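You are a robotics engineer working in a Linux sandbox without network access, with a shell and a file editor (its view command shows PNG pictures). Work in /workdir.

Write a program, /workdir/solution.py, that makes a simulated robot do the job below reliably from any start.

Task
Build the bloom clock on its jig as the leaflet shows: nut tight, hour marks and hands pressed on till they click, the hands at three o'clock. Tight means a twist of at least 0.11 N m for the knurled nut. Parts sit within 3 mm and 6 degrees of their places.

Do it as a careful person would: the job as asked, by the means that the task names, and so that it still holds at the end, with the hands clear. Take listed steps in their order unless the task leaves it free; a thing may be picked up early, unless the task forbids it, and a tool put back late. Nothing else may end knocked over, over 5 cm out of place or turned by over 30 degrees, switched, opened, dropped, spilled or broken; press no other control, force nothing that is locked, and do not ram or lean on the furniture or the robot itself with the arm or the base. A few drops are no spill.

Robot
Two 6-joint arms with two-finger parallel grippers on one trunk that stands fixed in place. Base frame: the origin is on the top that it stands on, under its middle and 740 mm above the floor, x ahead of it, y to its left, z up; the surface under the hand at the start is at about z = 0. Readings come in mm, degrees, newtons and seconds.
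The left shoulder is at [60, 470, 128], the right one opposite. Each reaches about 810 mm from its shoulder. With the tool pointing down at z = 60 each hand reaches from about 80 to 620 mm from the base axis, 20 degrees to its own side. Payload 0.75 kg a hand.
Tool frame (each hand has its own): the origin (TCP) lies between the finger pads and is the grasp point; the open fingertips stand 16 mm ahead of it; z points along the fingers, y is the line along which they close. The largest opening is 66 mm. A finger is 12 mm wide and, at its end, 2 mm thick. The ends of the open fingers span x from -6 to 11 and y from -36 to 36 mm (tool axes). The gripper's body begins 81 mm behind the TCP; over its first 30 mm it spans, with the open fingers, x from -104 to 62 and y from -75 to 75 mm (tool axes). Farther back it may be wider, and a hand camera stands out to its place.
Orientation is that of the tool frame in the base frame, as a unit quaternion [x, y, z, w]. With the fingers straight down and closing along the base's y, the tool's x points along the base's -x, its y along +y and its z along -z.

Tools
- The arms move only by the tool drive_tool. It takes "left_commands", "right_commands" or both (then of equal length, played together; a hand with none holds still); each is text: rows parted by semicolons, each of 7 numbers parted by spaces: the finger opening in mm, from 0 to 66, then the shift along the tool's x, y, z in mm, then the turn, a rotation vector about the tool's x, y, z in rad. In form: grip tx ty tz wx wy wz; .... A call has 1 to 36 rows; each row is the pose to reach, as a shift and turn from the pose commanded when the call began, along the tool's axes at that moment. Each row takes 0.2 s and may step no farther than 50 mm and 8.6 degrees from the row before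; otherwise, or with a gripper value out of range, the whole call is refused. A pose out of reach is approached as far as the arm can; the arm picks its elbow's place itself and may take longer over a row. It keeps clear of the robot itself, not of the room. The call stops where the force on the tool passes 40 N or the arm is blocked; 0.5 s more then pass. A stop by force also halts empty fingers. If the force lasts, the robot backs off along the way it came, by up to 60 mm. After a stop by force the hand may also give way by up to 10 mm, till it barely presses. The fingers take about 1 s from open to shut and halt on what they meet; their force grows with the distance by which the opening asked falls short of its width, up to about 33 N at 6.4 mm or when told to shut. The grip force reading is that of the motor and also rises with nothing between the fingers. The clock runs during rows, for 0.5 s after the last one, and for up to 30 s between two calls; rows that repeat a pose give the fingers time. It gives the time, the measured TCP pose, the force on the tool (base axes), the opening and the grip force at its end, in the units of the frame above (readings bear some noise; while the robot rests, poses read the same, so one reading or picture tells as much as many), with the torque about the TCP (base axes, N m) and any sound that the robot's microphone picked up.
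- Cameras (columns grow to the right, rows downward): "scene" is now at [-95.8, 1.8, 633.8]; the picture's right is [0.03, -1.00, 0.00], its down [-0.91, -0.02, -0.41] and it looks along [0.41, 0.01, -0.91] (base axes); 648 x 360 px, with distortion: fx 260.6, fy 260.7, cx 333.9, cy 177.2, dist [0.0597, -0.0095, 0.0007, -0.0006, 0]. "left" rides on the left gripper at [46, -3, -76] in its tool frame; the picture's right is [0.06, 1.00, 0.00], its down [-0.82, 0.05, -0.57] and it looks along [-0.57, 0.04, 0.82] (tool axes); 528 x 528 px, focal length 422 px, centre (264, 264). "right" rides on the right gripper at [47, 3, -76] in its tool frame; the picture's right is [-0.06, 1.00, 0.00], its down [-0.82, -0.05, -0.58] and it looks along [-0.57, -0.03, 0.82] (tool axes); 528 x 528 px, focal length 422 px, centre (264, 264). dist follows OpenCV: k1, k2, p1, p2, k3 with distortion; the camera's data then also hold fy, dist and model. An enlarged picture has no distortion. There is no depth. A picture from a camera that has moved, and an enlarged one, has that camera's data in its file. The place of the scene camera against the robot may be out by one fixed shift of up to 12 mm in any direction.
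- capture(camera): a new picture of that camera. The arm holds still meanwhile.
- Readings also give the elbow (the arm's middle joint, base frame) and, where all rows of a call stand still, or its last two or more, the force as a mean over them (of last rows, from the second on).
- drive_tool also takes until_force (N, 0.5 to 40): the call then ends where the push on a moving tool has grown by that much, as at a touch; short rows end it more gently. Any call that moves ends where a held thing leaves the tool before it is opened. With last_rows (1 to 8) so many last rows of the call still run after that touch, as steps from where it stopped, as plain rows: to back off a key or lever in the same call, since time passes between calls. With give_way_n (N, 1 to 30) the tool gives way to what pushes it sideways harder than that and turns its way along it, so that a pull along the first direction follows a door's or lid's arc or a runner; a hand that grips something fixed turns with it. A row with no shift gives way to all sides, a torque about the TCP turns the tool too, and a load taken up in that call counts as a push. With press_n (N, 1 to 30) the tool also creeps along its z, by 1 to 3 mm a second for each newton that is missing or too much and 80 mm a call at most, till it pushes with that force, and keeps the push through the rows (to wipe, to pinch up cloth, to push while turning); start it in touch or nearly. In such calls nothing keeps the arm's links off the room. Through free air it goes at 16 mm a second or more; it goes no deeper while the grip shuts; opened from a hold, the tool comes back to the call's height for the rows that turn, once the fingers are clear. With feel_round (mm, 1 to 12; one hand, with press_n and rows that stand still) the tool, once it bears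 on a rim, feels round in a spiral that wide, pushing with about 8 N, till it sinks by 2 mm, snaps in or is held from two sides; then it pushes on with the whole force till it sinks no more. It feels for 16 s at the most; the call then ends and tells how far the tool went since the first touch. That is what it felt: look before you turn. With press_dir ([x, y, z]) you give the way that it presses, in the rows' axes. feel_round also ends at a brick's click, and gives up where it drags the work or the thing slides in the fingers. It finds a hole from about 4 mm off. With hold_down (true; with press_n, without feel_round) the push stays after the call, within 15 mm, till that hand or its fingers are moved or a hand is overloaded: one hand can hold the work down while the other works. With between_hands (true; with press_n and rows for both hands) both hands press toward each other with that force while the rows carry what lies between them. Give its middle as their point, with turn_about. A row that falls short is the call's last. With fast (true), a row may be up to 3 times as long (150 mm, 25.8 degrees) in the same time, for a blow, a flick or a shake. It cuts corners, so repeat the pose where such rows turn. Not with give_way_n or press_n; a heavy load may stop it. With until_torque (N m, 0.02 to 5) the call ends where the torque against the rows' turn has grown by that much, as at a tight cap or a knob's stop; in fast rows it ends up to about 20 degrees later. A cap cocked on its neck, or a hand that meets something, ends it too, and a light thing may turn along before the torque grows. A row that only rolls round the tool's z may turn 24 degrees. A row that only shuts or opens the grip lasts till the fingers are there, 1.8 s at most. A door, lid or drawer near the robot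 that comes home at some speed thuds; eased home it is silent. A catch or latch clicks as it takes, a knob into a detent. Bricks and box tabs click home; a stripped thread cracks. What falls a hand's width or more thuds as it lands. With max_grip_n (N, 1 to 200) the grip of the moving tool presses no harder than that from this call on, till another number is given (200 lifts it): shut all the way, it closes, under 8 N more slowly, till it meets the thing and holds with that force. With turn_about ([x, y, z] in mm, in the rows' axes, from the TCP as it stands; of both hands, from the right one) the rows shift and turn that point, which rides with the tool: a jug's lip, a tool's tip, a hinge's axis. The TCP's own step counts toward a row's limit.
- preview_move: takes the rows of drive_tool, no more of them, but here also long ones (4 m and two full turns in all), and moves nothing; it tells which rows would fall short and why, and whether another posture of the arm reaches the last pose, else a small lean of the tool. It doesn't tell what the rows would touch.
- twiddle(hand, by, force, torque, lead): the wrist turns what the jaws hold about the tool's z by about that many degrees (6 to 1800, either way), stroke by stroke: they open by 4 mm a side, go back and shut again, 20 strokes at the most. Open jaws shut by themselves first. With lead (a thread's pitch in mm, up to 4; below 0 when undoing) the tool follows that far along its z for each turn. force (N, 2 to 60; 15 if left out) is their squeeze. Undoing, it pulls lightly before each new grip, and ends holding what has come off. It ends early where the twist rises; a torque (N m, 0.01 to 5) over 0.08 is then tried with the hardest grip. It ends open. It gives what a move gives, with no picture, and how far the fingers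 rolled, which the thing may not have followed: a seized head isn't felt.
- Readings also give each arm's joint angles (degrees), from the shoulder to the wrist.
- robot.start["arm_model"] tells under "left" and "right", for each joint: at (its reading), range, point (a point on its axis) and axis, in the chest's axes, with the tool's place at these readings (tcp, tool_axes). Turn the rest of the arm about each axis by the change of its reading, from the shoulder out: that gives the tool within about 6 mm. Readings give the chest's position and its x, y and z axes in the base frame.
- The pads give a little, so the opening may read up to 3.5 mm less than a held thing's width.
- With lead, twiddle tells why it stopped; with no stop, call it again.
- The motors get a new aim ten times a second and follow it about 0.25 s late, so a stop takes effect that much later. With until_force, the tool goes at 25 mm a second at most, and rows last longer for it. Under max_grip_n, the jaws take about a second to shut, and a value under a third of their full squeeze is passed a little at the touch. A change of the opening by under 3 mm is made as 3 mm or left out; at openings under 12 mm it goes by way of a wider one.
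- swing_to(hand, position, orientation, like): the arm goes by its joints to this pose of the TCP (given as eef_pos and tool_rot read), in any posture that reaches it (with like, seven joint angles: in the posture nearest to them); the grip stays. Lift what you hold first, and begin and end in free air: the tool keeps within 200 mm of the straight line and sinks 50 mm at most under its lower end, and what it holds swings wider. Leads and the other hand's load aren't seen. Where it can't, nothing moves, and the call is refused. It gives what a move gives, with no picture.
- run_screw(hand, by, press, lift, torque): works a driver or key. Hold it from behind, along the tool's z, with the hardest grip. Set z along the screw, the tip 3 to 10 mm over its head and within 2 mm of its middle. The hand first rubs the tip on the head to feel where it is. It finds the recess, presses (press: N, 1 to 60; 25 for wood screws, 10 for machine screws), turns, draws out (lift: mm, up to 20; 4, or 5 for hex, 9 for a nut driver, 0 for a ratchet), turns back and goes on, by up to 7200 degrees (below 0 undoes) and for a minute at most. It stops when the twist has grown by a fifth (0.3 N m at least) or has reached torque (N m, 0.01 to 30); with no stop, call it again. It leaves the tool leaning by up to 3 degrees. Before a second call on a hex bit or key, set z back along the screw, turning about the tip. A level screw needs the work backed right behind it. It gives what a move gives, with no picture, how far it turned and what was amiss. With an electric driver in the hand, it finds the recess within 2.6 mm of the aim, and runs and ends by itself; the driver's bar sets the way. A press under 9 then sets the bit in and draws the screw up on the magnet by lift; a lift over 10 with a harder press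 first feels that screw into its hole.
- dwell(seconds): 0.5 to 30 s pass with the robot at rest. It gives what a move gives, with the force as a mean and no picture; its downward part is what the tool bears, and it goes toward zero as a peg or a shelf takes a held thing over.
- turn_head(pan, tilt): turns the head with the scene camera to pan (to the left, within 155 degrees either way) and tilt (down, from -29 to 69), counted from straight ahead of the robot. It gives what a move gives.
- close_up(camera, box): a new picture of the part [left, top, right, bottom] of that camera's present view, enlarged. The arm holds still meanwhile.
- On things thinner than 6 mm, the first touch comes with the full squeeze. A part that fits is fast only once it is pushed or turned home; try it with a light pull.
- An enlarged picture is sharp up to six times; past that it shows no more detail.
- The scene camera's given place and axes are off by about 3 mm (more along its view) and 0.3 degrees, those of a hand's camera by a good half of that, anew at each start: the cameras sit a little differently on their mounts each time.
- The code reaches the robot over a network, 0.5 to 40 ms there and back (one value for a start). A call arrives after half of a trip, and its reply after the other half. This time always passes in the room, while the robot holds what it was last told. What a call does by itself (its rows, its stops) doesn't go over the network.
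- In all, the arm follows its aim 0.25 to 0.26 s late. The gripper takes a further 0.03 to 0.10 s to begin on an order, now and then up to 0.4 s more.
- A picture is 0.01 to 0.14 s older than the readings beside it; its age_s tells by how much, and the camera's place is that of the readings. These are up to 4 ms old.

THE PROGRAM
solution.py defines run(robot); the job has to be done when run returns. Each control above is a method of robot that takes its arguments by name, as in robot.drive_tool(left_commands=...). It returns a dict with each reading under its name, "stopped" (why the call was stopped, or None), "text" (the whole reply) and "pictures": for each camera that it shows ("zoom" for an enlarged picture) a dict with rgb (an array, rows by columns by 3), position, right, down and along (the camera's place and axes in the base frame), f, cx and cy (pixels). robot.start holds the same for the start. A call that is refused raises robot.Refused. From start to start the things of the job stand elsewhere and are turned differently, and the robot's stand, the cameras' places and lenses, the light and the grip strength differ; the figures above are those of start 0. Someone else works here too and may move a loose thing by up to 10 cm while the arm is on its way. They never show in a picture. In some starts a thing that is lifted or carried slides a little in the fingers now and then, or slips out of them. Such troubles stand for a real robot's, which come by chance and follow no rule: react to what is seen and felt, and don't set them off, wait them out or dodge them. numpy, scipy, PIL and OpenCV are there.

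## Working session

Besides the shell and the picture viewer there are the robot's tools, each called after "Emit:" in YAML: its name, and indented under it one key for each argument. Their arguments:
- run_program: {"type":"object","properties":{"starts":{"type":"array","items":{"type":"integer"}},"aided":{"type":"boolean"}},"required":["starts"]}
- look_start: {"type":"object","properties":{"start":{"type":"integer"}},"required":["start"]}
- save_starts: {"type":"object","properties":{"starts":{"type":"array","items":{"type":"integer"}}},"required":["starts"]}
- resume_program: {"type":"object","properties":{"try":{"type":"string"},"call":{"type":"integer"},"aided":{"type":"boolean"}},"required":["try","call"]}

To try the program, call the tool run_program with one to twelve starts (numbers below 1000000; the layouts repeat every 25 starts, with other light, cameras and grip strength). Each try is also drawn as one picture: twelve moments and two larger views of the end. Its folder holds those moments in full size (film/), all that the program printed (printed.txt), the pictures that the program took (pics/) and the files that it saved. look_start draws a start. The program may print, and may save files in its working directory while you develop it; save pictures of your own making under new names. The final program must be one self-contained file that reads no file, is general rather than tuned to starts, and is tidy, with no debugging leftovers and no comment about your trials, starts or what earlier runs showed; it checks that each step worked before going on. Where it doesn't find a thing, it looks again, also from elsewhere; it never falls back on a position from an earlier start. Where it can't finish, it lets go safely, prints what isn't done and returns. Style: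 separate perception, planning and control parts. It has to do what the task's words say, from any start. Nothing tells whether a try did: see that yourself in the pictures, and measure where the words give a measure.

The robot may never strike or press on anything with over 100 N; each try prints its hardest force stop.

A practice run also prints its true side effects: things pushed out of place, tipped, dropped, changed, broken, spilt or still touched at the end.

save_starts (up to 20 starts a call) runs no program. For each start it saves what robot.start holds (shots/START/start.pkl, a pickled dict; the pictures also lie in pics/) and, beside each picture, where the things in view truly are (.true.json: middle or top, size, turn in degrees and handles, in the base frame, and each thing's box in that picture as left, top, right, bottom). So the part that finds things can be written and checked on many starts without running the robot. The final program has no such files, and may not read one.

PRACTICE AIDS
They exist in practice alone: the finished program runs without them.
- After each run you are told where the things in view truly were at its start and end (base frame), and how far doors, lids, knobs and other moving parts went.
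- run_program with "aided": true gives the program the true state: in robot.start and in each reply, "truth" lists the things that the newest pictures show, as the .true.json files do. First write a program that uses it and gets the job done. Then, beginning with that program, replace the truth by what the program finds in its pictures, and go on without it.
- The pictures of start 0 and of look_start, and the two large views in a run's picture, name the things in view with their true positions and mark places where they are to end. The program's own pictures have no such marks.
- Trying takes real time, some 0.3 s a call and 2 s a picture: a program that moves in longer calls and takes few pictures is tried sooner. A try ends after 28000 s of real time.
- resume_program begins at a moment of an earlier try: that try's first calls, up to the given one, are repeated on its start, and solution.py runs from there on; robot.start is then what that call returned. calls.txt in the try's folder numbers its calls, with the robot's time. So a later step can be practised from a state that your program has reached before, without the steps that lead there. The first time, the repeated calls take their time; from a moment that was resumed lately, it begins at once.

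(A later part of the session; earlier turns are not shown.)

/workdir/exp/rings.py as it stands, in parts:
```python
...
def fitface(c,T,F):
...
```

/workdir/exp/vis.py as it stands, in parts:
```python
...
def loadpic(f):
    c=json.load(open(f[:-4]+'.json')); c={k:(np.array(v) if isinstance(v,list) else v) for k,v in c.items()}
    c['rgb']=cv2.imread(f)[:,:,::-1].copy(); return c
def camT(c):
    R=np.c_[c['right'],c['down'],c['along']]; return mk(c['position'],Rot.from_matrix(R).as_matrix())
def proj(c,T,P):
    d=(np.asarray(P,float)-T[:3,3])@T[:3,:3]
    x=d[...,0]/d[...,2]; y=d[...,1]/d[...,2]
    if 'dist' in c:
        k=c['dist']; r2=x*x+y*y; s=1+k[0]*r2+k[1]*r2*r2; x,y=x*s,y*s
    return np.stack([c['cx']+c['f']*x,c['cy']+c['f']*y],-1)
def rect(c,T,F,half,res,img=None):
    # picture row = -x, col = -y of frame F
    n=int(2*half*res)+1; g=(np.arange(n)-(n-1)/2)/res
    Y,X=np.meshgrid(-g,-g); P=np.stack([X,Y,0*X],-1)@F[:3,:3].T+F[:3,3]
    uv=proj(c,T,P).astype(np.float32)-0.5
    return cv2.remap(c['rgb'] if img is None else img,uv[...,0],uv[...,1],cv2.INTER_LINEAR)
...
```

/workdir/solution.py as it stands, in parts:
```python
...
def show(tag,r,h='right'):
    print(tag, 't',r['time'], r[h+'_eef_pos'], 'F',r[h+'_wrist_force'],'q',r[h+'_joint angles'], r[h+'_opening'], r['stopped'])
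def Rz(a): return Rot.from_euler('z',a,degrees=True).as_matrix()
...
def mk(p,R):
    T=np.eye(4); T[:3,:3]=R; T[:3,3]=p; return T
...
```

```bash
cd /workdir
mkdir -p src; cat > src/a_head.py <<'EOF'
"""Builds the bloom clock on its jig.

Lengths are in mm, angles in degrees, forces in N. Poses are 4 x 4 matrices in the base frame.
The parts of this file: dimensions, geometry, perception, calibration, planning, control, the job.
"""
import cv2
import numpy as np
from scipy.optimize import least_squares
from scipy.spatial.transform import Rotation

EOF
cat > src/c_geometry.py <<'EOF'

# ======================================================================================
# Geometry and arm kinematics
# ======================================================================================

UP = np.array([0.0, 0.0, 1.0])
TOOL_DOWN = np.diag([-1.0, 1.0, -1.0])


class Trouble(Exception):
    """A step did not work out."""


def rot_x(degrees):
    c, s = np.cos(np.radians(degrees)), np.sin(np.radians(degrees))
    return np.array([[1, 0, 0], [0, c, -s], [0, s, c]])


def rot_y(degrees):
    c, s = np.cos(np.radians(degrees)), np.sin(np.radians(degrees))
    return np.array([[c, 0, s], [0, 1, 0], [-s, 0, c]])


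def rot_z(degrees):
    c, s = np.cos(np.radians(degrees)), np.sin(np.radians(degrees))
    return np.array([[c, -s, 0], [s, c, 0], [0, 0, 1]])


def pose(position=(0, 0, 0), rotation=None):
    matrix = np.eye(4)
    matrix[:3, 3] = position
    if rotation is not None:
        matrix[:3, :3] = rotation
    return matrix


def inverse(frame):
    return pose(-frame[:3, 3] @ frame[:3, :3], frame[:3, :3].T)


def apply(frame, points):
    return np.asarray(points, float) @ frame[:3, :3].T + frame[:3, 3]


def shifted(frame, shift):
    return pose(frame[:3, 3] + shift, frame[:3, :3])


def nudge(vector):
    """The pose given by three shifts and a rotation vector in degrees."""
    return pose(vector[:3], cv2.Rodrigues(np.radians(np.asarray(vector[3:], float)))[0])


def turn_vector(rotation):
    return np.degrees(Rotation.from_matrix(rotation).as_rotvec())


def unit(vector):
    return vector / np.maximum(np.linalg.norm(vector, axis=-1, keepdims=True), 1e-9)


def wrap(degrees, period=360.0):
    return (degrees + period / 2) % period - period / 2


def heading(vector):
    return np.degrees(np.arctan2(vector[1], vector[0]))


def angle_between(a, b):
    return np.degrees(np.arccos(np.clip(unit(np.asarray(a, float)) @ unit(np.asarray(b, float)), -1, 1)))


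def swing_onto(a, b):
    """The least rotation that takes direction a to direction b."""
    return nudge(np.r_[0, 0, 0, unit(np.cross(a, b)) * angle_between(a, b)])[:3, :3]


def flat_distance(a, b):
    return float(np.hypot(a[0] - b[0], a[1] - b[1]))


def circle(radius, height=0.0, count=48):
    angles = np.arange(count) * 2 * np.pi / count
    return np.c_[radius * np.cos(angles), radius * np.sin(angles), np.full(count, height)]


def blend(start, end, share):
    """The pose that lies this share of the straight way from start to end."""
    turn = turn_vector(start[:3, :3].T @ end[:3, :3])
    return shifted(start @ nudge(np.r_[0, 0, 0, turn * share]), (end[:3, 3] - start[:3, 3]) * share)


def arm_chain(side, joints):
    """Elbow, wrist and tool pose for six joint angles."""
    waist = rot_z(joints[0])
    elbow = SHOULDER[side] + waist @ rot_y(joints[1]) @ UPPER_ARM
    forearm = waist @ rot_y(joints[1] + joints[2])
    wrist = elbow + FOREARM * forearm[:, 2]
    tool = forearm @ rot_z(joints[3]) @ rot_y(joints[4]) @ rot_z(joints[5])
    return elbow, wrist, pose(wrist + WRIST_TO_TCP * tool[:, 2], tool)


def tool_pose(side, joints):
    return arm_chain(side, joints)[2]


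def joint_solutions(side, tool):
    """Both wrist postures that reach a tool pose; none if it is too far away."""
    wrist = tool[:3, 3] - WRIST_TO_TCP * tool[:3, 2] - SHOULDER[side]
    upper, span = np.linalg.norm(UPPER_ARM), np.linalg.norm(wrist)
    if not abs(upper - FOREARM) < span < upper + FOREARM:
        return []
    crank = np.degrees(np.arctan2(UPPER_ARM[0], UPPER_ARM[2]))
    at_shoulder = np.degrees(np.arccos((upper ** 2 + span ** 2 - FOREARM ** 2) / (2 * upper * span)))
    at_elbow = np.degrees(np.arccos((upper ** 2 + FOREARM ** 2 - span ** 2) / (2 * upper * FOREARM)))
    arm = [heading(wrist), angle_between(wrist, UP) - at_shoulder - crank, 180 - at_elbow + crank]
    hand = (rot_z(arm[0]) @ rot_y(arm[1] + arm[2])).T @ tool[:3, :3]
    roll, pitch, spin = heading(hand[:, 2]), angle_between(hand[:, 2], UP), heading([-hand[2, 0], hand[2, 1]])
    return [np.array(arm + [roll, pitch, spin]), np.array(arm + [wrap(roll + 180), -pitch, wrap(spin + 180)])]


def nearest_joints(side, tool, like):
    """The joint angles for a tool pose that continue the posture `like`."""
    options = [like + wrap(joints - like) for joints in joint_solutions(side, tool)]
    if not options:
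        raise Trouble("a pose is out of reach")
    return min(options, key=lambda joints: np.abs(joints - like).sum())


def joint_axes(side, joints):
    """A point on each joint's axis, and each axis."""
    elbow, wrist, tool = arm_chain(side, joints)
    across = rot_z(joints[0])[:, 1]
    forearm = rot_z(joints[0]) @ rot_y(joints[1] + joints[2]) @ rot_z(joints[3])
    points = np.array([SHOULDER[side], SHOULDER[side], elbow, wrist, wrist, wrist])
    return points, np.array([UP, across, across, forearm[:, 2], forearm[:, 1], tool[:3, 2]])


def joint_torques(side, joints, point, force):
    """What a force at a point of the hand does to each joint, in N m."""
    points, axes = joint_axes(side, joints)
    return (np.cross(point - points, force) * axes).sum(1) / 1000

EOF
cat > src/b_dims.py <<'EOF'
# ======================================================================================
# Dimensions of the robot and of the kit
# ======================================================================================

SHOULDER = {"left": np.array([60.0, 470.0, 128.0]), "right": np.array([60.0, -470.0, 128.0])}
JOINT_SENSE = {"left": np.array([-1, 1, 1, -1, 1, -1]), "right": np.ones(6)}
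UPPER_ARM = np.array([59.55, 0.0, 300.0])
FOREARM = 300.0
WRIST_TO_TCP = 200.0
JOINT_LOW = np.array([-175, -104, 2, -175, -105, -175])
JOINT_HIGH = np.array([175, 70, 178, 175, 126, 175])
WIDE_OPEN = 66.0

FACE_RADIUS = 90.0
FACE_THICKNESS = 6.0
FACE_REST_TOP = 45.0
# The face's frame lies in its painted side, with x toward twelve o'clock.
HOUR_HOLES = np.array([rot for rot in 74.0 * np.exp(-1j * np.pi / 6 * np.arange(12))])
HOUR_HOLES = np.c_[HOUR_HOLES.real, HOUR_HOLES.imag, np.zeros(12)]
RING_RADII = {"large": (4.4, 6.0), "small": (2.9, 4.5)}
HOUR_SIZE = ["small" if hour % 3 else "large" for hour in range(12)]

EOF
python3 - <<'EOF'
for f in ('base','vis','rings'): exec(open(f'/workdir/exp/{f}.py').read())
c=loadpic('/workdir/runs/003_start0/pics/010_zoom.png'); T=camT(c)
F,*_=fitface(c,T,mk([250,177,51],Rz(-34))); print(F)
rgb=c['rgb'].astype(np.float32)
a=np.radians(-(np.arange(24*5)-2)*3); out=[]
for r in (62,65,83,86):
    P=np.c_[r*np.cos(a),r*np.sin(a),0*a]@F[:3,:3].T+F[:3,3]; uv=proj(c,T,P).astype(np.float32)-.5
    out.append(cv2.remap(rgb,uv[None,:,0],uv[None,:,1],cv2.INTER_LINEAR)[0])
o=np.mean(out,0).reshape(24,5,3).mean(1); print(np.round(o).astype(int).T); d=o[:,0]-o[:,2]; print(np.round(d/np.abs(d).max()*9).astype(int).tolist())
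import glob
ims=[]
for s in (0,4,13,12,6):
    c=loadpic(f'/workdir/shots/{s}/pics/000_scene.png'); ims.append(gam(rect(c,camT(c),mk([380,-190,12],np.eye(3)),230,.75)))
cv2.imwrite('/workdir/tmp/a.png',np.hstack(ims)[:,:,::-1])
EOF
```

```text
[[  0.83   0.56   0.   249.05]
 [ -0.56   0.83  -0.   178.42]
 [ -0.     0.     1.    61.55]
 [  0.     0.     0.     1.  ]]
[[ 52  52  40  41  47  44  62 103  58  55  99 112 100  59  30  46  51  69  89  83  46  36  66  55]
 [ 32  31  29  29  29  34  36  30  27  27  30  29  30  32  26  28  31  33  32  35  32  30  35  33]
 [ 51  50  31  35  39  41  53  56  39  37  58  57  58  57  26  45  37  45  52  66  44  32  66  55]]
[0, 0, 1, 1, 1, 1, 1, 8, 3, 3, 7, 9, 7, 0, 1, 0, 2, 4, 6, 3, 0, 1, 0, 0]
```

View /workdir/tmp/a.png

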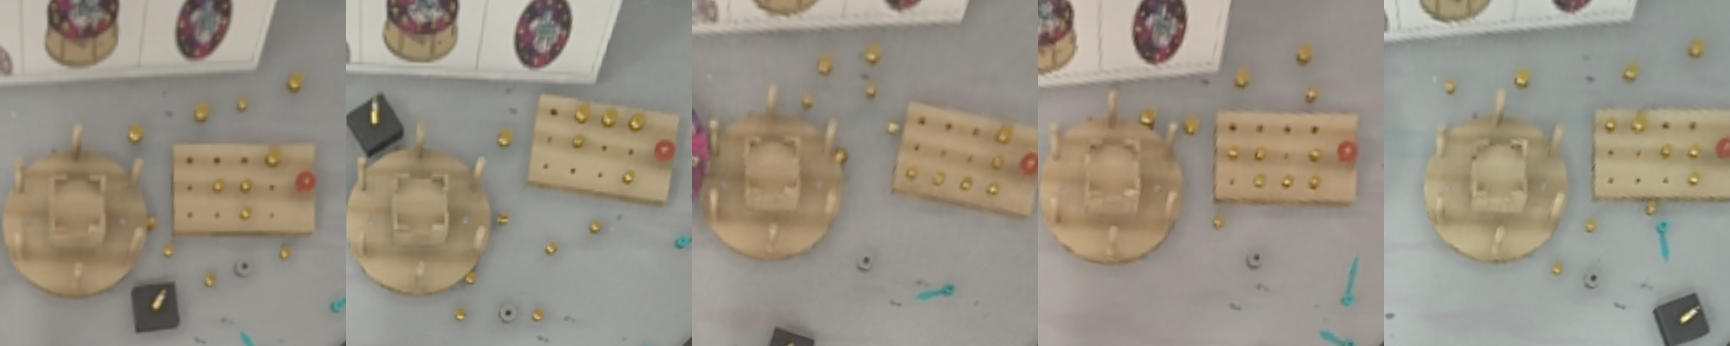

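```bash
cd /workdir; python3 - <<'EOF'
import re
p='/workdir/src/b_dims.py'; s=open(p).read()
s=s.replace('''HOUR_HOLES = np.array([rot for rot in 74.0 * np.exp(-1j * np.pi / 6 * np.arange(12))])
HOUR_HOLES = np.c_[HOUR_HOLES.real, HOUR_HOLES.imag, np.zeros(12)]
''','''HOUR_HOLES = np.array([[74 * np.cos(hour * np.pi / 6), -74 * np.sin(hour * np.pi / 6), 0] for hour in range(12)])
''')
s+='''# How pink the painting is near the rim, every half hour from twelve on, as on the leaflet.
PINKNESS = np.array([0, 0, 1, 1, 1, 1, 1, 8, 3, 3, 7, 9, 7, 0, 1, 0, 2, 4, 6, 3, 0, 1, 0, 0])

'''
open(p,'w').write(s)
EOF
cat > src/d_view.py <<'EOF'

# ======================================================================================
# Perception: pictures
# ======================================================================================

def stated_frame(picture):
    """The camera pose that comes with a picture."""
    axes = np.c_[picture["right"], picture["down"], picture["along"]]
    return pose(picture["position"], Rotation.from_matrix(axes).as_matrix())


class View:
    """A picture together with the pose of its camera."""

    def __init__(self, picture, frame):
        self.rgb = np.asarray(picture["rgb"], np.float32)
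        self.size = np.array(self.rgb.shape[1::-1])
        self.focal = np.array([picture["f"], picture.get("fy", picture["f"])], float)
        self.centre = np.array([picture["cx"], picture["cy"]], float)
        self.lens = picture.get("dist")
        self.stated = stated_frame(picture)
        self.frame = frame

    @property
    def eye(self):
        return self.frame[:3, 3]

    def depth(self, points):
        return (np.asarray(points, float) - self.eye) @ self.frame[:3, 2]

    def scale(self, point):
        """Pixels per mm at a point."""
        return self.focal[0] / max(self.depth(point), 1.0)

    def project(self, points):
        local = (np.asarray(points, float) - self.eye) @ self.frame[:3, :3]
        flat = local[..., :2] / np.maximum(local[..., 2:], 1.0)
        if self.lens is not None:
            square = np.minimum((flat ** 2).sum(-1, keepdims=True), 4.0)
            flat = flat * (1 + self.lens[0] * square + self.lens[1] * square ** 2)
        return flat * self.focal + self.centre

    def shows(self, pixels, margin=0.0):
        return np.all((pixels > margin) & (pixels < self.size - margin), axis=-1)

    def ray(self, pixels):
        flat = (np.asarray(pixels, float) - self.centre) / self.focal
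        return unit(np.concatenate([flat, np.ones_like(flat[..., :1])], -1)) @ self.frame[:3, :3].T

    def on_plane(self, pixels, height):
        ray = self.ray(pixels)
        return self.eye + ray * (height - self.eye[2]) / ray[..., 2:]

    def sample(self, image, pixels, border=cv2.BORDER_REPLICATE):
        """Values of an image at a two-dimensional array of pixels."""
        pixels = np.clip(pixels - 0.5, -1e4, 1e4).astype(np.float32)
        return cv2.remap(image, pixels[..., 0], pixels[..., 1], cv2.INTER_LINEAR, borderMode=border)

    def flatten(self, image, frame, half, per_mm):
        """An image as it lies in the xy plane of a frame: rows along x, columns along y."""
        steps = np.arange(-round(half * per_mm), round(half * per_mm) + 1) / per_mm
        x, y = np.meshgrid(steps, steps, indexing="ij")
        shrink = self.scale(frame[:3, 3]) / per_mm
        if shrink > 1.5:
            image = cv2.GaussianBlur(image, (0, 0), 0.4 * shrink)
        return self.sample(image, self.project(apply(frame, np.stack([x, y, 0 * x], -1))), cv2.BORDER_CONSTANT)

    def channel(self, red, green, blue):
        return self.rgb @ np.array([red, green, blue], np.float32)


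def peak(scores):
    """Where an array is highest, counted from its middle to a part of a cell, and how high."""
    row, column = np.unravel_index(np.argmax(scores), scores.shape)
    place = np.array([row, column], float)
    for axis, line, index in ((0, scores[:, column], row), (1, scores[row], column)):
        if 0 < index < len(line) - 1:
            before, at, after = line[index - 1:index + 2]
            place[axis] += 0.5 * (before - after) / min(before - 2 * at + after, -1e-9)
    return place - (np.array(scores.shape) - 1) / 2, float(scores[row, column])


def ring_kernel(inner, outer, surround, per_mm):
    """Responds to a ring that is brighter than the band round it."""
    steps = np.arange(-int((outer + surround + 1) * per_mm), int((outer + surround + 1) * per_mm) + 1) / per_mm
    radius = np.hypot(*np.meshgrid(steps, steps))

    def band(low, high):
        weight = np.clip((radius - low) * per_mm + 0.5, 0, 1) * np.clip((high - radius) * per_mm + 0.5, 0, 1)
        return weight / weight.sum()

    return (band(inner, outer) - band(outer, outer + surround)).astype(np.float32)

EOF
cat > src/e_face.py <<'EOF'

# ======================================================================================
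# Perception: the painted face
# ======================================================================================

def ring_image(view):
    return view.channel(0, 1.25, -1)


def search_face(view, guess, reach, turns, scales=(1.0,)):
    """Tries shifts, turns and distances of a guess; gives the pose at which most hour rings show."""
    per_mm, margin = 1.5, int(reach * 1.5)
    flat = view.flatten(ring_image(view), guess, reach + 90, per_mm)
    answers = {}
    for size, radii in RING_RADII.items():
        answer = np.clip(cv2.filter2D(flat, -1, ring_kernel(*radii, 1.3, per_mm)), -5, 20)
        answers[size] = cv2.GaussianBlur(cv2.dilate(answer, np.ones((3, 3))), (0, 0), 1.0)
    best = (-np.inf,)
    for turn in turns:
        for scale in scales:
            cells = np.round(scale * per_mm * (HOUR_HOLES @ rot_z(turn).T)[:, :2]).astype(int) + len(flat) // 2
            total = sum(answers[size][row - margin:row + margin + 1, column - margin:column + margin + 1]
                        for size, (row, column) in zip(HOUR_SIZE, cells))
            place, score = peak(total)
            if score > best[0]:
                best = (score, place / per_mm, turn, scale)
    found = guess @ pose([*best[1], 0], rot_z(best[2]))
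    return shifted(found, (found[:3, 3] - view.eye) * (1 / best[3] - 1))


def find_rings(view, face, hours, reach):
    """Pixels and strengths of the hour rings, each within reach of where the face's pose puts it."""
    image, pixels, strengths = ring_image(view), [], []
    per_mm = 4.0
    if view.scale(face[:3, 3]) > 1.5 * per_mm:
        per_mm = view.scale(face[:3, 3]) / 1.4
    for hour in hours:
        kernel = ring_kernel(*RING_RADII[HOUR_SIZE[hour]], 1.3, per_mm)
        hole = face @ pose(HOUR_HOLES[hour])
        patch = view.flatten(image, hole, len(kernel) // 2 / per_mm + reach, per_mm)
        place, strength = peak(cv2.matchTemplate(patch, kernel, cv2.TM_CCORR))
        pixels.append(view.project(apply(hole, [*place / per_mm, 0])))
        strengths.append(strength if view.shows(pixels[-1], 7 * view.scale(hole[:3, 3])) else 0.0)
    return np.array(pixels), np.array(strengths)


def fit_face(view, face, least=6, reaches=(5, 2, 1)):
    """The face's pose from its hour rings, given a guess within a few mm; None if too few show."""
    hours = np.arange(12)
    for reach in reaches:
        pixels, strengths = find_rings(view, face, hours, reach)
        clear = strengths > max(10.0, 0.55 * np.sort(strengths)[-4])
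        if clear.sum() < least:
            return None
        scale = view.scale(face[:3, 3])

        def misses(change):
            return (view.project(apply(face @ nudge(change), HOUR_HOLES[clear])) - pixels[clear]).ravel() / scale

        fit = least_squares(misses, np.zeros(6), loss="cauchy", f_scale=0.08 * reach ** 1.5)
        face = face @ nudge(fit.x)
    return face if (np.hypot(*fit.fun.reshape(-1, 2).T) < 0.3).sum() >= least else None


def face_upright(view, face):
    """Turns the face's frame by quarters till its x points to twelve, by the pink in the painting."""
    angles = -3.0 * (np.arange(120) - 2)
    points = np.array([[rot_z(angle)[:, 0] * radius for angle in angles] for radius in (62, 65, 83, 86)])
    pink = view.sample(view.channel(1, 0, -1), view.project(apply(face, points))).mean(0).reshape(24, 5).mean(1)
    likeness = [np.corrcoef(np.roll(pink, -6 * quarter), PINKNESS)[0, 1] for quarter in range(4)]
    return face @ pose(rotation=rot_z(-90 * int(np.argmax(likeness)))) if max(likeness) > 0.5 else None


def spot_face(view, height):
    """The middle of the face's ring of purple paint, to about a centimetre."""
    middle, per_mm = pose([280, 0, height]), 0.5
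    red, green, blue = np.moveaxis(view.flatten(view.rgb, middle, 400, per_mm), -1, 0)
    paint = ((red > 1.3 * green + 3) & (blue > 1.15 * green + 2)).astype(np.float32)
    place, score = peak(cv2.filter2D(paint, -1, ring_kernel(55, FACE_RADIUS, 15, per_mm)))
    return apply(middle, [*place / per_mm, 0]) if score > 0.2 else None

EOF
cat > src/m_arm.py <<'EOF'

# ======================================================================================
# Control: one arm
# ======================================================================================

class Arm:
    """Drives one arm in true coordinates, allowing for its joints' offsets, sag and friction."""

    DITHER = np.array([0.35, 0.0, 0.7, 0.9, 0.9, 0.9])

    def __init__(self, robot, side):
        self.robot, self.side = robot, side
        self.offsets = np.zeros(6)
        self.take(robot.start)
        self.aim = self.read.copy()
        self.grip = WIDE_OPEN

    def take(self, reply):
        self.reply = reply
        self.stated = pose(reply[self.side + "_eef_pos"], Rotation.from_quat(reply[self.side + "_tool_rot"]).as_matrix())
        angles = np.delete(reply[self.side + "_joint angles"], 2) * JOINT_SENSE[self.side]
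        try:
            self.read = nearest_joints(self.side, self.stated, angles)
        except Trouble:
            self.read = angles
        self.opening = reply[self.side + "_opening"]
        return reply

    @property
    def joints(self):
        return self.read + self.offsets

    @property
    def tool(self):
        return tool_pose(self.side, self.joints)

    def drive(self, aims, grip=None, **options):
        """Sends joint aims, one for each row."""
        self.grip = self.grip if grip is None else float(np.clip(grip, 0, WIDE_OPEN))
        for first in range(0, len(aims), 36):
            back, rows = inverse(tool_pose(self.side, self.aim)), []
            for aim in aims[first:first + 36]:
                step = back @ tool_pose(self.side, aim)
                rows.append(" ".join(f"{v:.5f}" for v in (self.grip, *step[:3, 3], *np.radians(turn_vector(step[:3, :3])))))
            self.take(self.robot.drive_tool(**{self.side + "_commands": "; ".join(rows)}, **options))
            self.aim = np.array(aim)
            if self.reply["stopped"]:
                break
        return self.reply

    def swing(self, aim):
        goal = tool_pose(self.side, aim)
        self.take(self.robot.swing_to(hand=self.side, position=goal[:3, 3].tolist(),
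                                      orientation=Rotation.from_matrix(goal[:3, :3]).as_quat().tolist(),
                                      like=np.insert(aim * JOINT_SENSE[self.side], 2, 0).tolist()))
        self.aim = np.array(aim)
        return self.reply

EOF
cat > build.sh <<'EOF'
#!/bin/bash
# build.sh [extra.py]: src/*.py (+ an experiment) -> solution.py
cd /workdir; cat src/*.py $@ > solution.py; python3 -m py_compile solution.py
EOF
chmod +x build.sh
cat > exp/e5.py <<'EOF'
import pickle
def run(robot):
    a=Arm(robot,'right'); log=[]; rng=np.random.default_rng(0)
    for P in ([300,-60,90],[440,-60,90],[360,-300,90],[200,-380,70],[480,-330,80]):
        q0=joint_solutions('right',pose(P,rot_z(heading(np.array(P)-SHOULDER['right']))@TOOL_DOWN))[0]
        a.swing(q0-[0,4,0,0,0,0])
        def rec(tag): log.append((tag,P,a.aim.copy(),a.read.copy(),a.stated.copy(),a.reply['time']))
        for t in range(3):
            q=q0+rng.normal(size=6)*[1,.3,1,1,1,1]
            up=np.array([0,4,0,0,0,0.])
            a.drive([q-up]*2)
            for name,seq in (('long',np.linspace(1.6,.2,14)),('short',np.linspace(1.2,.3,6)),('short',np.linspace(1.2,.3,6)),('mid',np.linspace(1.0,.3,10))):
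                a.drive([q-up+a.DITHER*v*(-1)**k for k,v in enumerate(seq)]+[q-up]); rec(name)
            a.drive([q-up*.75,q-up*.5,q-up*.3,q-up*.25]); rec('down1')
            a.drive([q-up*.25]*5); rec('creep')
            a.drive([q-up*.1,q,q,q-up*.2]); rec('down2')
            a.drive([q-up*.2]*5); rec('hold')
            a.drive([q+up*.05,q+up*.05,q-up*.2]); rec('down3')
    a.swing(q0-[0,6,0,0,0,0])
    r=a.drive([q0+[0,k,0,0,0,0] for k in range(-5,12)],grip=0,until_force=8); print(r['text'].split('right_eef')[0][:50], r['stopped']); print([l for l in r['text'].split('\n') if not l.startswith('left')])
    r=robot.drive_tool(right_commands='0 0 0 0 0 0 0;0 0 0 0 0 0 0'); print(r['right_eef_pos'],r['right_mean force'])
    r=robot.drive_tool(right_commands='0 0 0 -20 0 0 0;0 0 0 -40 0 0 0'); print(r['right_eef_pos'])
    print(robot.preview_move(right_commands='0 0 0 -20 0 0 0')['text'])
    pickle.dump(log,open('log.pkl','wb'))
EOF
./build.sh exp/e5.py
```

```text
(no output)
```

Emit:
run_program:
  starts: [3]

```text
start 3: the program ran to its end; ended at 281 s after 160 calls; force stops 0; side effects: none; picture: runs/009_start3/film.png
truly, at the start (base frame, mm): clock movement middle [188.0, -145.0, 25.0], turned -64.0 degrees; rubber washer middle [403.0, -357.0, 23.0], turned -90.0 degrees; painted clock face middle [311.0, 137.0, 48.0], turned -78.0 degrees; knurled nut middle [170.0, -266.0, 5.0], turned 155.0 degrees; large hour mark middle [484.0, -268.0, 7.0], turned -4.0 degrees; small hour mark middle [367.0, -247.0, 14.0], turned -90.0 degrees; large hour mark middle [439.0, -247.0, 14.0], turned -90.0 degrees; small hour mark middle [289.0, -257.0, 7.0], turned -180.0 degrees; large hour mark middle [485.0, -361.0, 7.0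], turned 96.0 degrees; large hour mark middle [439.0, -319.0, 14.0], turned -90.0 degrees; small hour mark middle [320.0, -194.0, 7.0], turned 43.0 degrees; small hour mark middle [403.0, -319.0, 14.0], turned -90.0 degrees; hour hand middle [211.0, -318.0, 4.0], turned -35.0 degrees; minute hand middle [232.0, -512.0, 4.0], turned -26.0 degrees; oak frame strip middle [362.0, 463.0, 11.0], turned -179.0 degrees; oak frame strip middle [358.0, 515.0, 11.0], turned 0.0 degrees
truly, at the end (base frame, mm): clock movement middle [188.0, -145.0, 25.0], turned -64.0 degrees; rubber washer middle [403.0, -357.0, 23.0], turned -90.0 degrees; painted clock face middle [311.0, 137.0, 48.0], turned -78.0 degrees; knurled nut middle [170.0, -266.0, 5.0], turned 155.0 degrees; large hour mark middle [484.0, -268.0, 7.0], turned -4.0 degrees; large hour mark middle [439.0, -247.0, 14.0], turned -90.0 degrees; large hour mark middle [485.0, -361.0, 7.0], turned 96.0 degrees; large hour mark middle [439.0, -319.0, 14.0], turned -90.0 degrees; hour hand middle [211.0, -318.0, 4.0], turned -35.0 degrees; minute hand middle [232.0, -512.0, 4.0], turned -26.0 degrees; pin holder middle [403.0, -283.0, 13.0], turned -90.0 degrees; oak frame strip middle [362.0, 463.0, 11.0], turned -179.0 degrees; oak frame strip middle [358.0, 515.0, 11.0], turned 0.0 degrees; oak frame strip middle [358.0, 411.0, 11.0], turned -1.0 degrees; leaflet middle [625.0, -95.0, 133.0], turned -86.0 degrees; oak frame strip middle [362.0, 359.0, 11.0], turned -180.0 degrees
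time: 278.7
left_eef_pos: [397.2, 469.5, 269.3]
le stopped in row 4 (right hand): the force on the tool changed by as much as was asked; the commanded pose now lies on the row's line, as far along as the tool got
['time: 278.7', 'right_eef_pos: [479.4, -331.7, 102.0]', 'right_tool_rot: [-0.159, 0.987, 0.003, 0.019]', 'right_wrist_force: [-8.9, -3.2, -4.8]', 'right_ft_torque: [0.14, -0.34, 0.0]', 'right_opening: 0.0', 'right_grasp_force: 22.8', 'right_joint angles: [18.3, 17.9, 0.0, 90.2, 0.0, 69.7, 0.0]', 'right_elbow: [201.0, -423.0, 395.0]', "right joints allow a turn about the tool's z of: [170.0, -170.0]", 'chest position: [-0.0, -0.1, 128.0]', 'chest axes: [[1.0, 0.0, 0.0], [0.0, 1.0, 0.0], [0.0, 0.0, 1.0]]', 'head pan, tilt: [-8.3, 57.5]', 'stops so far: 1', "stopped in row 4 (right hand): the force on the tool changed by as much as was asked; the commanded pose now lies on the row's line, as far along as the tool got"]
[480.0, -331.4, 105.1] [-9.92, -3.26, -4.05]
[478.7, -331.4, 133.6]
every row is in reach
```

```bash
cd /workdir; cat > exp/dev.py <<'EOF'
import glob,json,pickle,os,sys,time
for _f in sorted(glob.glob('/workdir/src/*.py')): exec(compile(open(_f).read(),_f,'exec'))
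np.set_printoptions(precision=2, suppress=True, linewidth=200)
def loadpic(f):
    c=json.load(open(f[:-4]+'.json')); c={k:(np.array(v) if isinstance(v,list) else v) for k,v in c.items()}
    c['rgb']=cv2.imread(f)[:,:,::-1].copy(); return c
def gam(i,g=1.5): return (255*(np.clip(i,0,255)/255.)**(1/g)).astype(np.uint8)
def sheet(ims,cols,out='/workdir/tmp/a.png'):
    H=max(i.shape[0] for i in ims); W=max(i.shape[1] for i in ims); n=(len(ims)+cols-1)//cols
    S=np.zeros((n*H,cols*W,3),np.uint8)
    for k,i in enumerate(ims): S[k//cols*H:k//cols*H+i.shape[0],k%cols*W:k%cols*W+i.shape[1]]=i if i.ndim==3 else i[...,None]
    cv2.imwrite(out,S[:,:,::-1])
def dots(im,px,col=(0,255,0),r=1):
    for p in np.reshape(px,(-1,2)):
        if np.all(np.abs(p)<5000): cv2.circle(im,tuple(int(v) for v in np.round((p-.5)*16)),int(r*16),col,-1,cv2.LINE_AA,4)
def lastrun(start): return sorted(glob.glob(f'/workdir/runs/*_start{start}'))[-1]
EOF
python3 - <<'EOF'
exec(open('/workdir/exp/dev.py').read())
log=pickle.load(open(lastrun(3)+'/log.pkl','rb'))
for P in ([300,-60,90],[440,-60,90],[360,-300,90],[200,-380,70],[480,-330,80]):
    print(P, round(flat_distance(P,SHOULDER['right'])))
    for tag in ('long','short','mid','down1','creep','down2','hold','down3'):
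        L=[l for l in log if l[0]==tag and l[1]==P]; e=np.array([l[3]-l[2] for l in L])
        d=np.array([(tool_pose('right',l[3])[:3,3]-tool_pose('right',np.r_[l[2][0],l[3][1],l[2][2:]])[:3,3])@rot_z(l[2][0]) for l in L])
        print('  %-6s'%tag,e.mean(0),'q2',e[:3,1],'rad',d[:,0],'tan',d[:,1])
EOF
```

```text
[300, -60, 90] 475
  long   [-0.02  1.39  0.42 -0.04 -0.01  0.11] q2 [0.31 1.8  2.05] rad [-1.83 -2.25 -1.71] tan [ 0.08 -0.83 -0.24]
  short  [ 0.    1.36  0.43 -0.05 -0.12  0.01] q2 [0.32 0.43 1.72] rad [-1.4  -1.45 -1.8  -1.85 -1.56 -1.38] tan [ 0.33 -1.33  0.58  0.66 -0.13 -0.96]
  mid    [-0.03  1.36  0.37 -0.06 -0.05 -0.02] q2 [0.46 1.67 1.96] rad [-1.35 -2.29 -1.  ] tan [-0.7   0.2  -0.83]
  down1  [-0.03  0.39  0.31 -0.09  0.02 -0.01] q2 [0.35 0.32 0.51] rad [-1.67 -1.88 -1.09] tan [-0.88  0.5  -1.12]
  creep  [-0.03  0.41  0.3  -0.09  0.01 -0.01] q2 [0.37 0.32 0.53] rad [-1.57 -1.92 -0.99] tan [-0.83  0.36 -1.07]
  down2  [-0.02  1.02  0.33 -0.11  0.05  0.04] q2 [1.04 0.91 1.12] rad [-1.75 -2.38 -1.3 ] tan [-0.7   0.19 -1.06]
  hold   [-0.03  1.04  0.3  -0.05  0.08  0.01] q2 [1.05 0.96 1.11] rad [-1.66 -2.26 -1.36] tan [-0.65  0.24 -0.97]
  down3  [-0.02  1.16  0.32 -0.08  0.05  0.04] q2 [1.07 1.29 1.13] rad [-1.55 -2.16 -1.42] tan [-0.6   0.05 -0.67]
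[440, -60, 90] 559
  long   [ 0.05  1.82  0.35 -0.08 -0.06  0.07] q2 [0.73 2.37 2.35] rad [-1.18  0.26 -1.9 ] tan [-0.56  0.85  0.35]
  short  [ 0.    1.68  0.4  -0.05 -0.1  -0.07] q2 [0.7  0.72 1.99] rad [-1.12 -1.04 -1.01  0.14 -1.64 -1.18] tan [ 0.85 -0.56  0.34  0.28 -0.79 -1.01]
  mid    [-0.05  1.69  0.36 -0.11 -0.01  0.  ] q2 [0.87 2.   2.2 ] rad [-1.42 -1.12 -0.84] tan [-1.61 -0.43 -0.52]
  down1  [-0.03  0.54  0.42 -0.06 -0.02  0.01] q2 [0.16 0.61 0.84] rad [-2.11 -1.33 -0.71] tan [-0.83 -0.24 -0.58]
  creep  [-0.02  0.6   0.36 -0.08  0.02  0.02] q2 [0.33 0.69 0.78] rad [-2.43 -1.07 -0.53] tan [-0.67 -0.18 -0.52]
  down2  [-0.03  1.29  0.27 -0.11  0.12  0.01] q2 [1.27 1.2  1.41] rad [-2.08 -1.28 -0.69] tan [-0.79 -0.36 -0.93]
  hold   [-0.03  1.24  0.36 -0.09  0.03  0.  ] q2 [1.11 1.2  1.41] rad [-2.12 -1.28 -0.69] tan [-0.73 -0.22 -0.93]
  down3  [-0.02  1.35  0.39 -0.11  0.02  0.02] q2 [1.04 1.37 1.64] rad [-2.97 -1.07 -0.37] tan [-0.9   0.13 -0.93]
[360, -300, 90] 345
  long   [ 0.03  1.41  0.28 -0.1   0.07  0.03] q2 [1.37 1.23 1.63] rad [-1.58 -2.27 -1.68] tan [-0.58  0.    0.13]
  short  [ 0.06  1.34  0.39 -0.09  0.07  0.07] q2 [1.37 1.33 1.2 ] rad [-2.63 -2.16 -2.79 -2.38 -2.89 -1.81] tan [ 0.22  0.07  0.31  0.05 -0.58  0.41]
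  mid    [ 0.05  1.3   0.39 -0.14 -0.04  0.06] q2 [1.31 1.13 1.45] rad [-1.82 -2.44 -2.03] tan [-0.12 -0.62  0.29]
  down1  [-0.01 -0.03  0.42 -0.02 -0.1  -0.1 ] q2 [-0.11  0.05 -0.04] rad [-2.06 -2.35 -1.89] tan [ 0.01 -0.55  0.12]
  creep  [-0.01  0.02  0.42 -0.04 -0.07 -0.08] q2 [-0.02  0.06  0.04] rad [-2.15 -2.44 -1.97] tan [-0.03 -0.5   0.09]
  down2  [-0.01  0.87  0.45 -0.08 -0.02 -0.06] q2 [0.84 0.85 0.92] rad [-2.83 -2.36 -2.55] tan [-0.29 -0.5  -0.16]
  hold   [-0.01  0.85  0.46 -0.09 -0.06 -0.01] q2 [0.86 0.79 0.92] rad [-2.68 -2.32 -2.55] tan [-0.25 -0.55 -0.16]
  down3  [ 0.01  1.03  0.4  -0.12 -0.    0.02] q2 [0.85 1.29 0.94] rad [-2.47 -2.21 -2.4 ] tan [-0.48 -0.4  -0.13]
[200, -380, 70] 166
  long   [-0.24  3.53 -2.05 -0.33  0.72  0.39] q2 [3.2  3.69 3.7 ] rad [10.6   9.98  9.02] tan [-1.28 -1.25 -2.66]
  short  [-0.36  3.45 -1.96 -0.26  0.81  0.21] q2 [3.18 3.24 3.43] rad [9.56 8.8  8.63 9.53 8.61 8.92] tan [-1.6  -1.21 -1.99 -1.42 -2.55 -2.61]
  mid    [-0.25  3.42 -2.01 -0.33  0.78  0.26] q2 [3.2  3.41 3.64] rad [9.35 9.6  9.19] tan [-0.63 -1.91 -2.7 ]
  down1  [-0.31  2.73 -2.   -0.18  0.73  0.03] q2 [2.73 2.7  2.75] rad [ 9.56 10.19  9.85] tan [-0.73 -1.8  -1.79]
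  creep  [-0.33  2.77 -2.02 -0.16  0.74  0.01] q2 [2.75 2.76 2.8 ] rad [ 9.57 10.27  9.99] tan [-0.73 -1.8  -1.85]
  down2  [-0.32  3.51 -2.03 -0.2   0.79  0.08] q2 [3.39 3.49 3.64] rad [ 9.93 10.25  9.85] tan [-1.17 -1.77 -1.75]
  hold   [-0.33  3.52 -2.06 -0.2   0.81  0.07] q2 [3.41 3.5  3.63] rad [10.04 10.41  9.92] tan [-1.23 -1.74 -1.8 ]
  down3  [-0.41  3.59 -2.1  -0.17  0.88  0.01] q2 [3.5  3.6  3.68] rad [10.09 10.53  9.75] tan [-1.31 -1.74 -2.13]
[480, -330, 80] 443
  long   [ 0.05  1.55  0.26 -0.04  0.06  0.04] q2 [0.53 2.16 1.96] rad [-2.41 -1.17 -1.13] tan [-0.09  1.02 -0.05]
  short  [ 0.01  1.49  0.36 -0.09 -0.04  0.03] q2 [0.54 0.57 2.12] rad [-1.45 -1.57 -1.23 -1.84 -2.57 -1.62] tan [ 0.21 -0.17 -0.66  0.48 -0.37 -0.66]
  mid    [-0.    1.45  0.35 -0.05 -0.   -0.05] q2 [0.64 1.96 1.74] rad [-1.49 -1.97 -2.02] tan [ 0.24 -0.03 -0.77]
  down1  [ 0.02  0.19  0.36 -0.03 -0.01 -0.03] q2 [ 0.4  -0.03  0.19] rad [-1.8  -2.05 -1.82] tan [-0.13  0.67 -0.41]
  creep  [ 0.02  0.21  0.38 -0.03 -0.05 -0.02] q2 [ 0.43 -0.02  0.22] rad [-1.65 -2.18 -1.77] tan [-0.07  0.61 -0.31]
  down2  [-0.01  0.99  0.4  -0.02 -0.05  0.02] q2 [0.97 0.9  1.09] rad [-1.97 -2.72 -1.42] tan [-0.24  0.48 -0.55]
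  hold   [-0.    1.    0.36 -0.02 -0.01  0.02] q2 [0.97 0.92 1.09] rad [-1.87 -2.47 -1.39] tan [-0.27  0.51 -0.45]
  down3  [ 0.02  1.15  0.35 -0.09  0.12  0.03] q2 [1.12 1.08 1.24] rad [-2.71 -2.32 -2.05] tan [-0.66  0.2   0.01]
```

```bash
cd /workdir
python3 - <<'EOF'
p='/workdir/src/e_face.py'; s=open(p).read()
a=s.index('def search_face'); b=s.index('def find_rings')
s=s[:a]+'''def search_face(view, guess, reach, variants):
    """Tries variants of a guessed pose, each shifted within reach; gives that at which most hour rings show."""
    per_mm, margin = 1.5, int(reach * 1.5)
    flat = view.flatten(ring_image(view), guess, reach + 100, per_mm)
    answers = {}
    for size, radii in RING_RADII.items():
        answer = np.clip(cv2.filter2D(flat, -1, ring_kernel(*radii, 1.3, per_mm)), -5, 20)
        answers[size] = cv2.GaussianBlur(cv2.dilate(answer, np.ones((3, 3))), (0, 0), 1.0)
    eye, best = apply(inverse(guess), view.eye), (-np.inf,)
    for variant in variants:
        rays = apply(inverse(guess) @ variant, HOUR_HOLES) - eye
        cells = np.round(per_mm * np.clip(eye - rays * eye[2] / rays[:, 2:], -99, 99)[:, :2]).astype(int) + len(flat) // 2
        total = sum(answers[size][row - margin:row + margin + 1, column - margin:column + margin + 1]
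                    for size, (row, column) in zip(HOUR_SIZE, cells))
        place, score = peak(total)
        if score > best[0]:
            best = (score, shifted(variant, guess[:3, :2] @ place / per_mm))
    return best[1]


def face_variants(view, guess, turns, tilts=(0,), scales=(1,)):
    """A guessed pose turned about its axis, tilted toward the camera, and moved along the line of sight."""
    sight = guess[:3, 3] - view.eye
    across = unit(np.cross(sight, UP))
    return [pose(view.eye + scale * sight, nudge(np.r_[0, 0, 0, tilt * across])[:3, :3] @ guess[:3, :3] @ rot_z(turn))
            for turn in turns for tilt in tilts for scale in scales]


'''+s[b:]
s=s.replace('''def spot_face(view, height):
    """The middle of the face's ring of purple paint, to about a centimetre."""
    middle, per_mm = pose([280, 0, height]), 0.5
    red, green, blue = np.moveaxis(view.flatten(view.rgb, middle, 400, per_mm), -1, 0)
''','''def spot_face(view, around, reach):
    """The middle of the face's ring of purple paint, to about a centimetre."""
    middle, per_mm = pose(around), 0.5
    red, green, blue = np.moveaxis(view.flatten(view.rgb, middle, reach + FACE_RADIUS, per_mm), -1, 0)
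''')
open(p,'w').write(s)
EOF
cat > src/j_calibration.py <<'EOF'

# ======================================================================================
# Calibration: where the joints and the cameras truly are
# ======================================================================================

class Calibration:
    """Joint offsets and camera errors, fitted to sightings of the face and of the fingertips."""

    def __init__(self):
        self.offsets = {side: np.zeros(6) for side in SHOULDER}
        self.errors = {camera: np.zeros(6) for camera in ("left", "right", "scene")}
        self.stated_mounts = {side: [] for side in SHOULDER}
        self.stated_mount = {}
        self.finger_shifts = {side: [] for side in SHOULDER}
        self.faces = []
        self.sightings = []

    def note_mount(self, side, stated_tool, stated_camera):
        mounts = self.stated_mounts[side]
        mounts.append(inverse(stated_tool) @ stated_camera)
        self.stated_mount[side] = pose(np.mean([mount[:3, 3] for mount in mounts], 0),
                                       Rotation.from_matrix([mount[:3, :3] for mount in mounts]).mean().as_matrix())

    def mount(self, side):
        """The true pose of a hand's camera in its tool frame."""
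        return self.stated_mount[side] @ nudge(self.errors[side])

    def read_joints(self, side, stated_camera, like):
        return nearest_joints(side, stated_camera @ inverse(self.stated_mount[side]), like)

    def camera(self, name, stated, like):
        """The true pose of a camera that is stated to be at a pose, with the arm in a posture like this."""
        if name == "scene":
            return stated @ nudge(self.errors[name])
        return tool_pose(name, self.read_joints(name, stated, like) + self.offsets[name]) @ self.mount(name)

    def add_face(self, face):
        """Starts a new place at which the face lies still."""
        self.faces.append(face)

    def add_sighting(self, name, view, like, face):
        self.sightings.append((name, view.stated, like, inverse(view.frame) @ face, len(self.faces) - 1))

    def solve(self):
        """Fits everything anew; gives each sighting's miss in units of its expected scatter."""
        sides, cameras = list(self.offsets), list(self.errors)
        reads = [None if name == "scene" else self.read_joints(name, stated, like)
                 for name, stated, like, _, _ in self.sightings]
        spreads = np.r_[np.full(12, 2.5), np.tile([1.0, 1.0, 1.0, 0.2, 0.2, 0.2], 2), 8, 8, 8, 0.3, 0.3, 0.3]

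        def unpack(values):
            blocks = values.reshape(-1, 6)
            return dict(zip(sides, blocks[:2])), dict(zip(cameras, blocks[2:5])), \
                [face @ nudge(change) for face, change in zip(self.faces, blocks[5:])]

        def misses(values):
            offsets, errors, faces = unpack(values)
            fixes = {name: nudge(error) for name, error in errors.items()}
            result = []
            for (name, stated, _, seen, place), read in zip(self.sightings, reads):
                if name != "scene":
                    stated = tool_pose(name, read + offsets[name]) @ self.stated_mount[name]
                expected = inverse(stated @ fixes[name]) @ faces[place]
                turn = np.degrees(cv2.Rodrigues(expected[:3, :3] @ seen[:3, :3].T)[0].ravel())
                result += [(expected[:3, 3] - seen[:3, 3]) / (0.1 + 0.0006 * seen[2, 3]), turn / 0.08]
            for side in sides:
                if self.finger_shifts[side]:
                    result.append((errors[side][:3] - np.median(self.finger_shifts[side], 0)) / 0.1)
            result += [face[:2, 2] / 0.002 for face in faces]
            result.append([(faces[0][2, 3] - FACE_REST_TOP - FACE_THICKNESS) / 0.2])
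            return np.concatenate(result + [values[:30] / spreads])

        start = np.concatenate([*self.offsets.values(), *self.errors.values(), np.zeros(6 * len(self.faces))])
        fit = least_squares(misses, start, method="lm", max_nfev=5 * (len(start) + 1))
        self.offsets, self.errors, self.faces = unpack(fit.x)
        return np.sqrt((fit.fun[:6 * len(self.sightings)].reshape(-1, 6) ** 2).mean(1))

EOF
cat > src/n_cameras.py <<'EOF'

# ======================================================================================
# Control: the cameras
# ======================================================================================

class Cameras:
    """Takes pictures and gives them their true camera poses."""

    def __init__(self, robot, arms, calibration):
        self.robot, self.arms, self.calibration = robot, arms, calibration
        self.last = dict(robot.start["pictures"])
        for side, arm in arms.items():
            calibration.note_mount(side, arm.stated, stated_frame(self.last[side]))

    def view_of(self, name, picture):
        like = self.arms[name].read if name in self.arms else None
        return View(picture, self.calibration.camera(name, stated_frame(picture), like))

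    def whole(self, name):
        self.last[name] = self.robot.capture(camera=name)["pictures"][name]
        return self.view_of(name, self.last[name])

    def present(self, name):
        """How the camera stands now, without taking a picture."""
        if name == "scene":
            return self.view_of(name, self.last[name])
        return View(self.last[name], self.arms[name].tool @ self.calibration.mount(name))

    def close(self, name, point, radius):
        """An enlarged picture of a ball round a point."""
        present = self.present(name)
        half = np.clip(radius * present.scale(point), present.size[1] / 12, present.size[1] / 2)
        half = half * present.size / present.size[1]
        middle = np.clip(present.project(point), half, present.size - half)
        box = [int(round(value)) for value in (*(middle - half), *(middle + half))]
        return self.view_of(name, self.robot.close_up(camera=name, box=box)["pictures"]["zoom"])

EOF
cat > exp/calib.py <<'EOF'
import pickle,time
np.set_printoptions(precision=2, suppress=True, linewidth=200)
SIGHT=unit(np.array([-47,0,84.]))
def looking(side,target,azimuth,slant,distance,roll):
    # camera looks at target, along a line 'slant' from straight down, toward 'azimuth'
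    way=rot_z(azimuth)@rot_y(-slant)@-UP
    base=rot_z(azimuth)@TOOL_DOWN@rot_z(roll)
    R=swing_onto(base@SIGHT,way)@base
    return pose(target-distance*way-R@[47,0,-76],R)
def calibrate(robot):
    arms={s:Arm(robot,s) for s in SHOULDER}; cal=Calibration(); cams=Cameras(robot,arms,cal)
    robot.turn_head(pan=-10,tilt=58)
    v=cams.whole('scene'); p=spot_face(v,[280,0,51],300)
    v=cams.close('scene',p,115); g=pose(p)
    f=fit_face(v,search_face(v,g,20,face_variants(v,g,np.arange(-45,45,1.5),scales=(.97,1,1.03))))
    f=face_upright(v,f); cal.add_face(f); cal.add_sighting('scene',v,None,f); cal.solve()
    for side,arm in arms.items():
        c=cal.faces[0][:3,3]; az=heading(c-SHOULDER[side]); sg=1 if side=='left' else -1
        views=[(0,25,300,0),(0,10,230,100),(40,45,300,40),(0,20,400,-100),(-40,45,300,-50),(0,5,220,-10)] if side=='left' else \
              [(0,35,350,0),(0,48,330,95),(-25,55,330,40),(0,52,520,0),(0,48,380,-95),(25,55,330,-30)]
        for k,(a,sl,d,roll) in enumerate(views):
            T=looking(side,c,az+a,sl,d,roll); s=joint_solutions(side,T)
            s=[q for q in s if np.all(q>JOINT_LOW+5) and np.all(q<JOINT_HIGH-5)]
            if not s: print('skip',side,k); continue
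            q=min(s,key=lambda q:abs(q[3]))
            try: arm.swing(q-arm.offsets)
            except robot.Refused as e: print('refused',side,k,e); continue
            arm.drive([arm.aim]*3)
            v=cams.close(side,c,150 if k<2 else 110); cal.note_mount(side,arm.stated,v.stated)
            g=cal.faces[0]; p=spot_face(v,c,100)
            if p is None: print('unseen',side,k); continue
            R=swing_onto(c-v.eye,p-v.eye); g=pose(v.eye+R@(c-v.eye),R@g[:3,:3])
            f=fit_face(v,search_face(v,g,15,face_variants(v,g,np.arange(-9,9.1,1.5),(-6,-3,0,3,6),(.94,.97,1,1.03,1.06))))
            if f is None: print('nofit',side,k); continue
            cal.add_sighting(side,v,arm.read,f); t=time.process_time(); m=cal.solve(); arm.offsets=cal.offsets[side]
            print(side,k,T[:3,3].round(),q.round(),(f[:3,3]-c),cal.offsets[side],round(time.process_time()-t,2))
        if side=='left': arm.swing(joint_solutions(side,pose([390,470,280],TOOL_DOWN))[0]-arm.offsets)
    print(m,cal.errors,cal.faces[0][:3,3],heading(cal.faces[0][:3,0]))
    return arms,cal,cams
EOF
cat > exp/e6.py <<'EOF'
def run(robot):
    arms,cal,cams=calibrate(robot); a=arms['right']; log=[]
    def shot(tag,p,rad):
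        v=cams.close('right',np.array(p,float),rad); v.rgb=v.rgb.astype(np.uint8); log.append((tag,np.array(p,float),v.__dict__,a.tool,a.opening))
    def goto(T):
        q=min(joint_solutions('right',T),key=lambda q:abs(q[3])); a.swing(q-a.offsets); a.drive([a.aim]*3)
    things=[('small',[272,-184,7],13),('large',[427,-141,7],16),('onboard',[317,-283,14],13),('washer',[353,-357,22],20),('nut',[252,-284,5],18),('hour',[148,-296,4],36),('minute',[218,-434,4],45),('movement',[197,-165,25],48),('nest',[317,-59,40],60),('flipped',[310,-161,7],13)]
    for name,p,rad in things:
        az=heading(np.array(p)-SHOULDER['right'])
        near=name in('minute','hour')
        for da,sl,d in ((0,30,190),(0,58 if not near else 8,260 if not near else 190),(75,45,220)):
            if name in('movement','nest'): d+=30
            try: goto(looking('right',np.array(p,float),az+da,sl,d,0))
            except Exception as e: print(name,da,sl,str(e)[:100]); continue
            shot(name,p,rad)
    goto(pose([200,-230,130],rot_z(150)@TOOL_DOWN))
    for g in (66,45,26,14):
        a.drive([a.aim]*2,grip=g)
        for s in (1,-1): shot('tip',apply(a.tool,[2,s*(g/2+3),12]),14)
    pickle.dump((log,cal.__dict__),open('log.pkl','wb'))
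EOF
./build.sh exp/calib.py exp/e6.py
```

```text
(no output)
```

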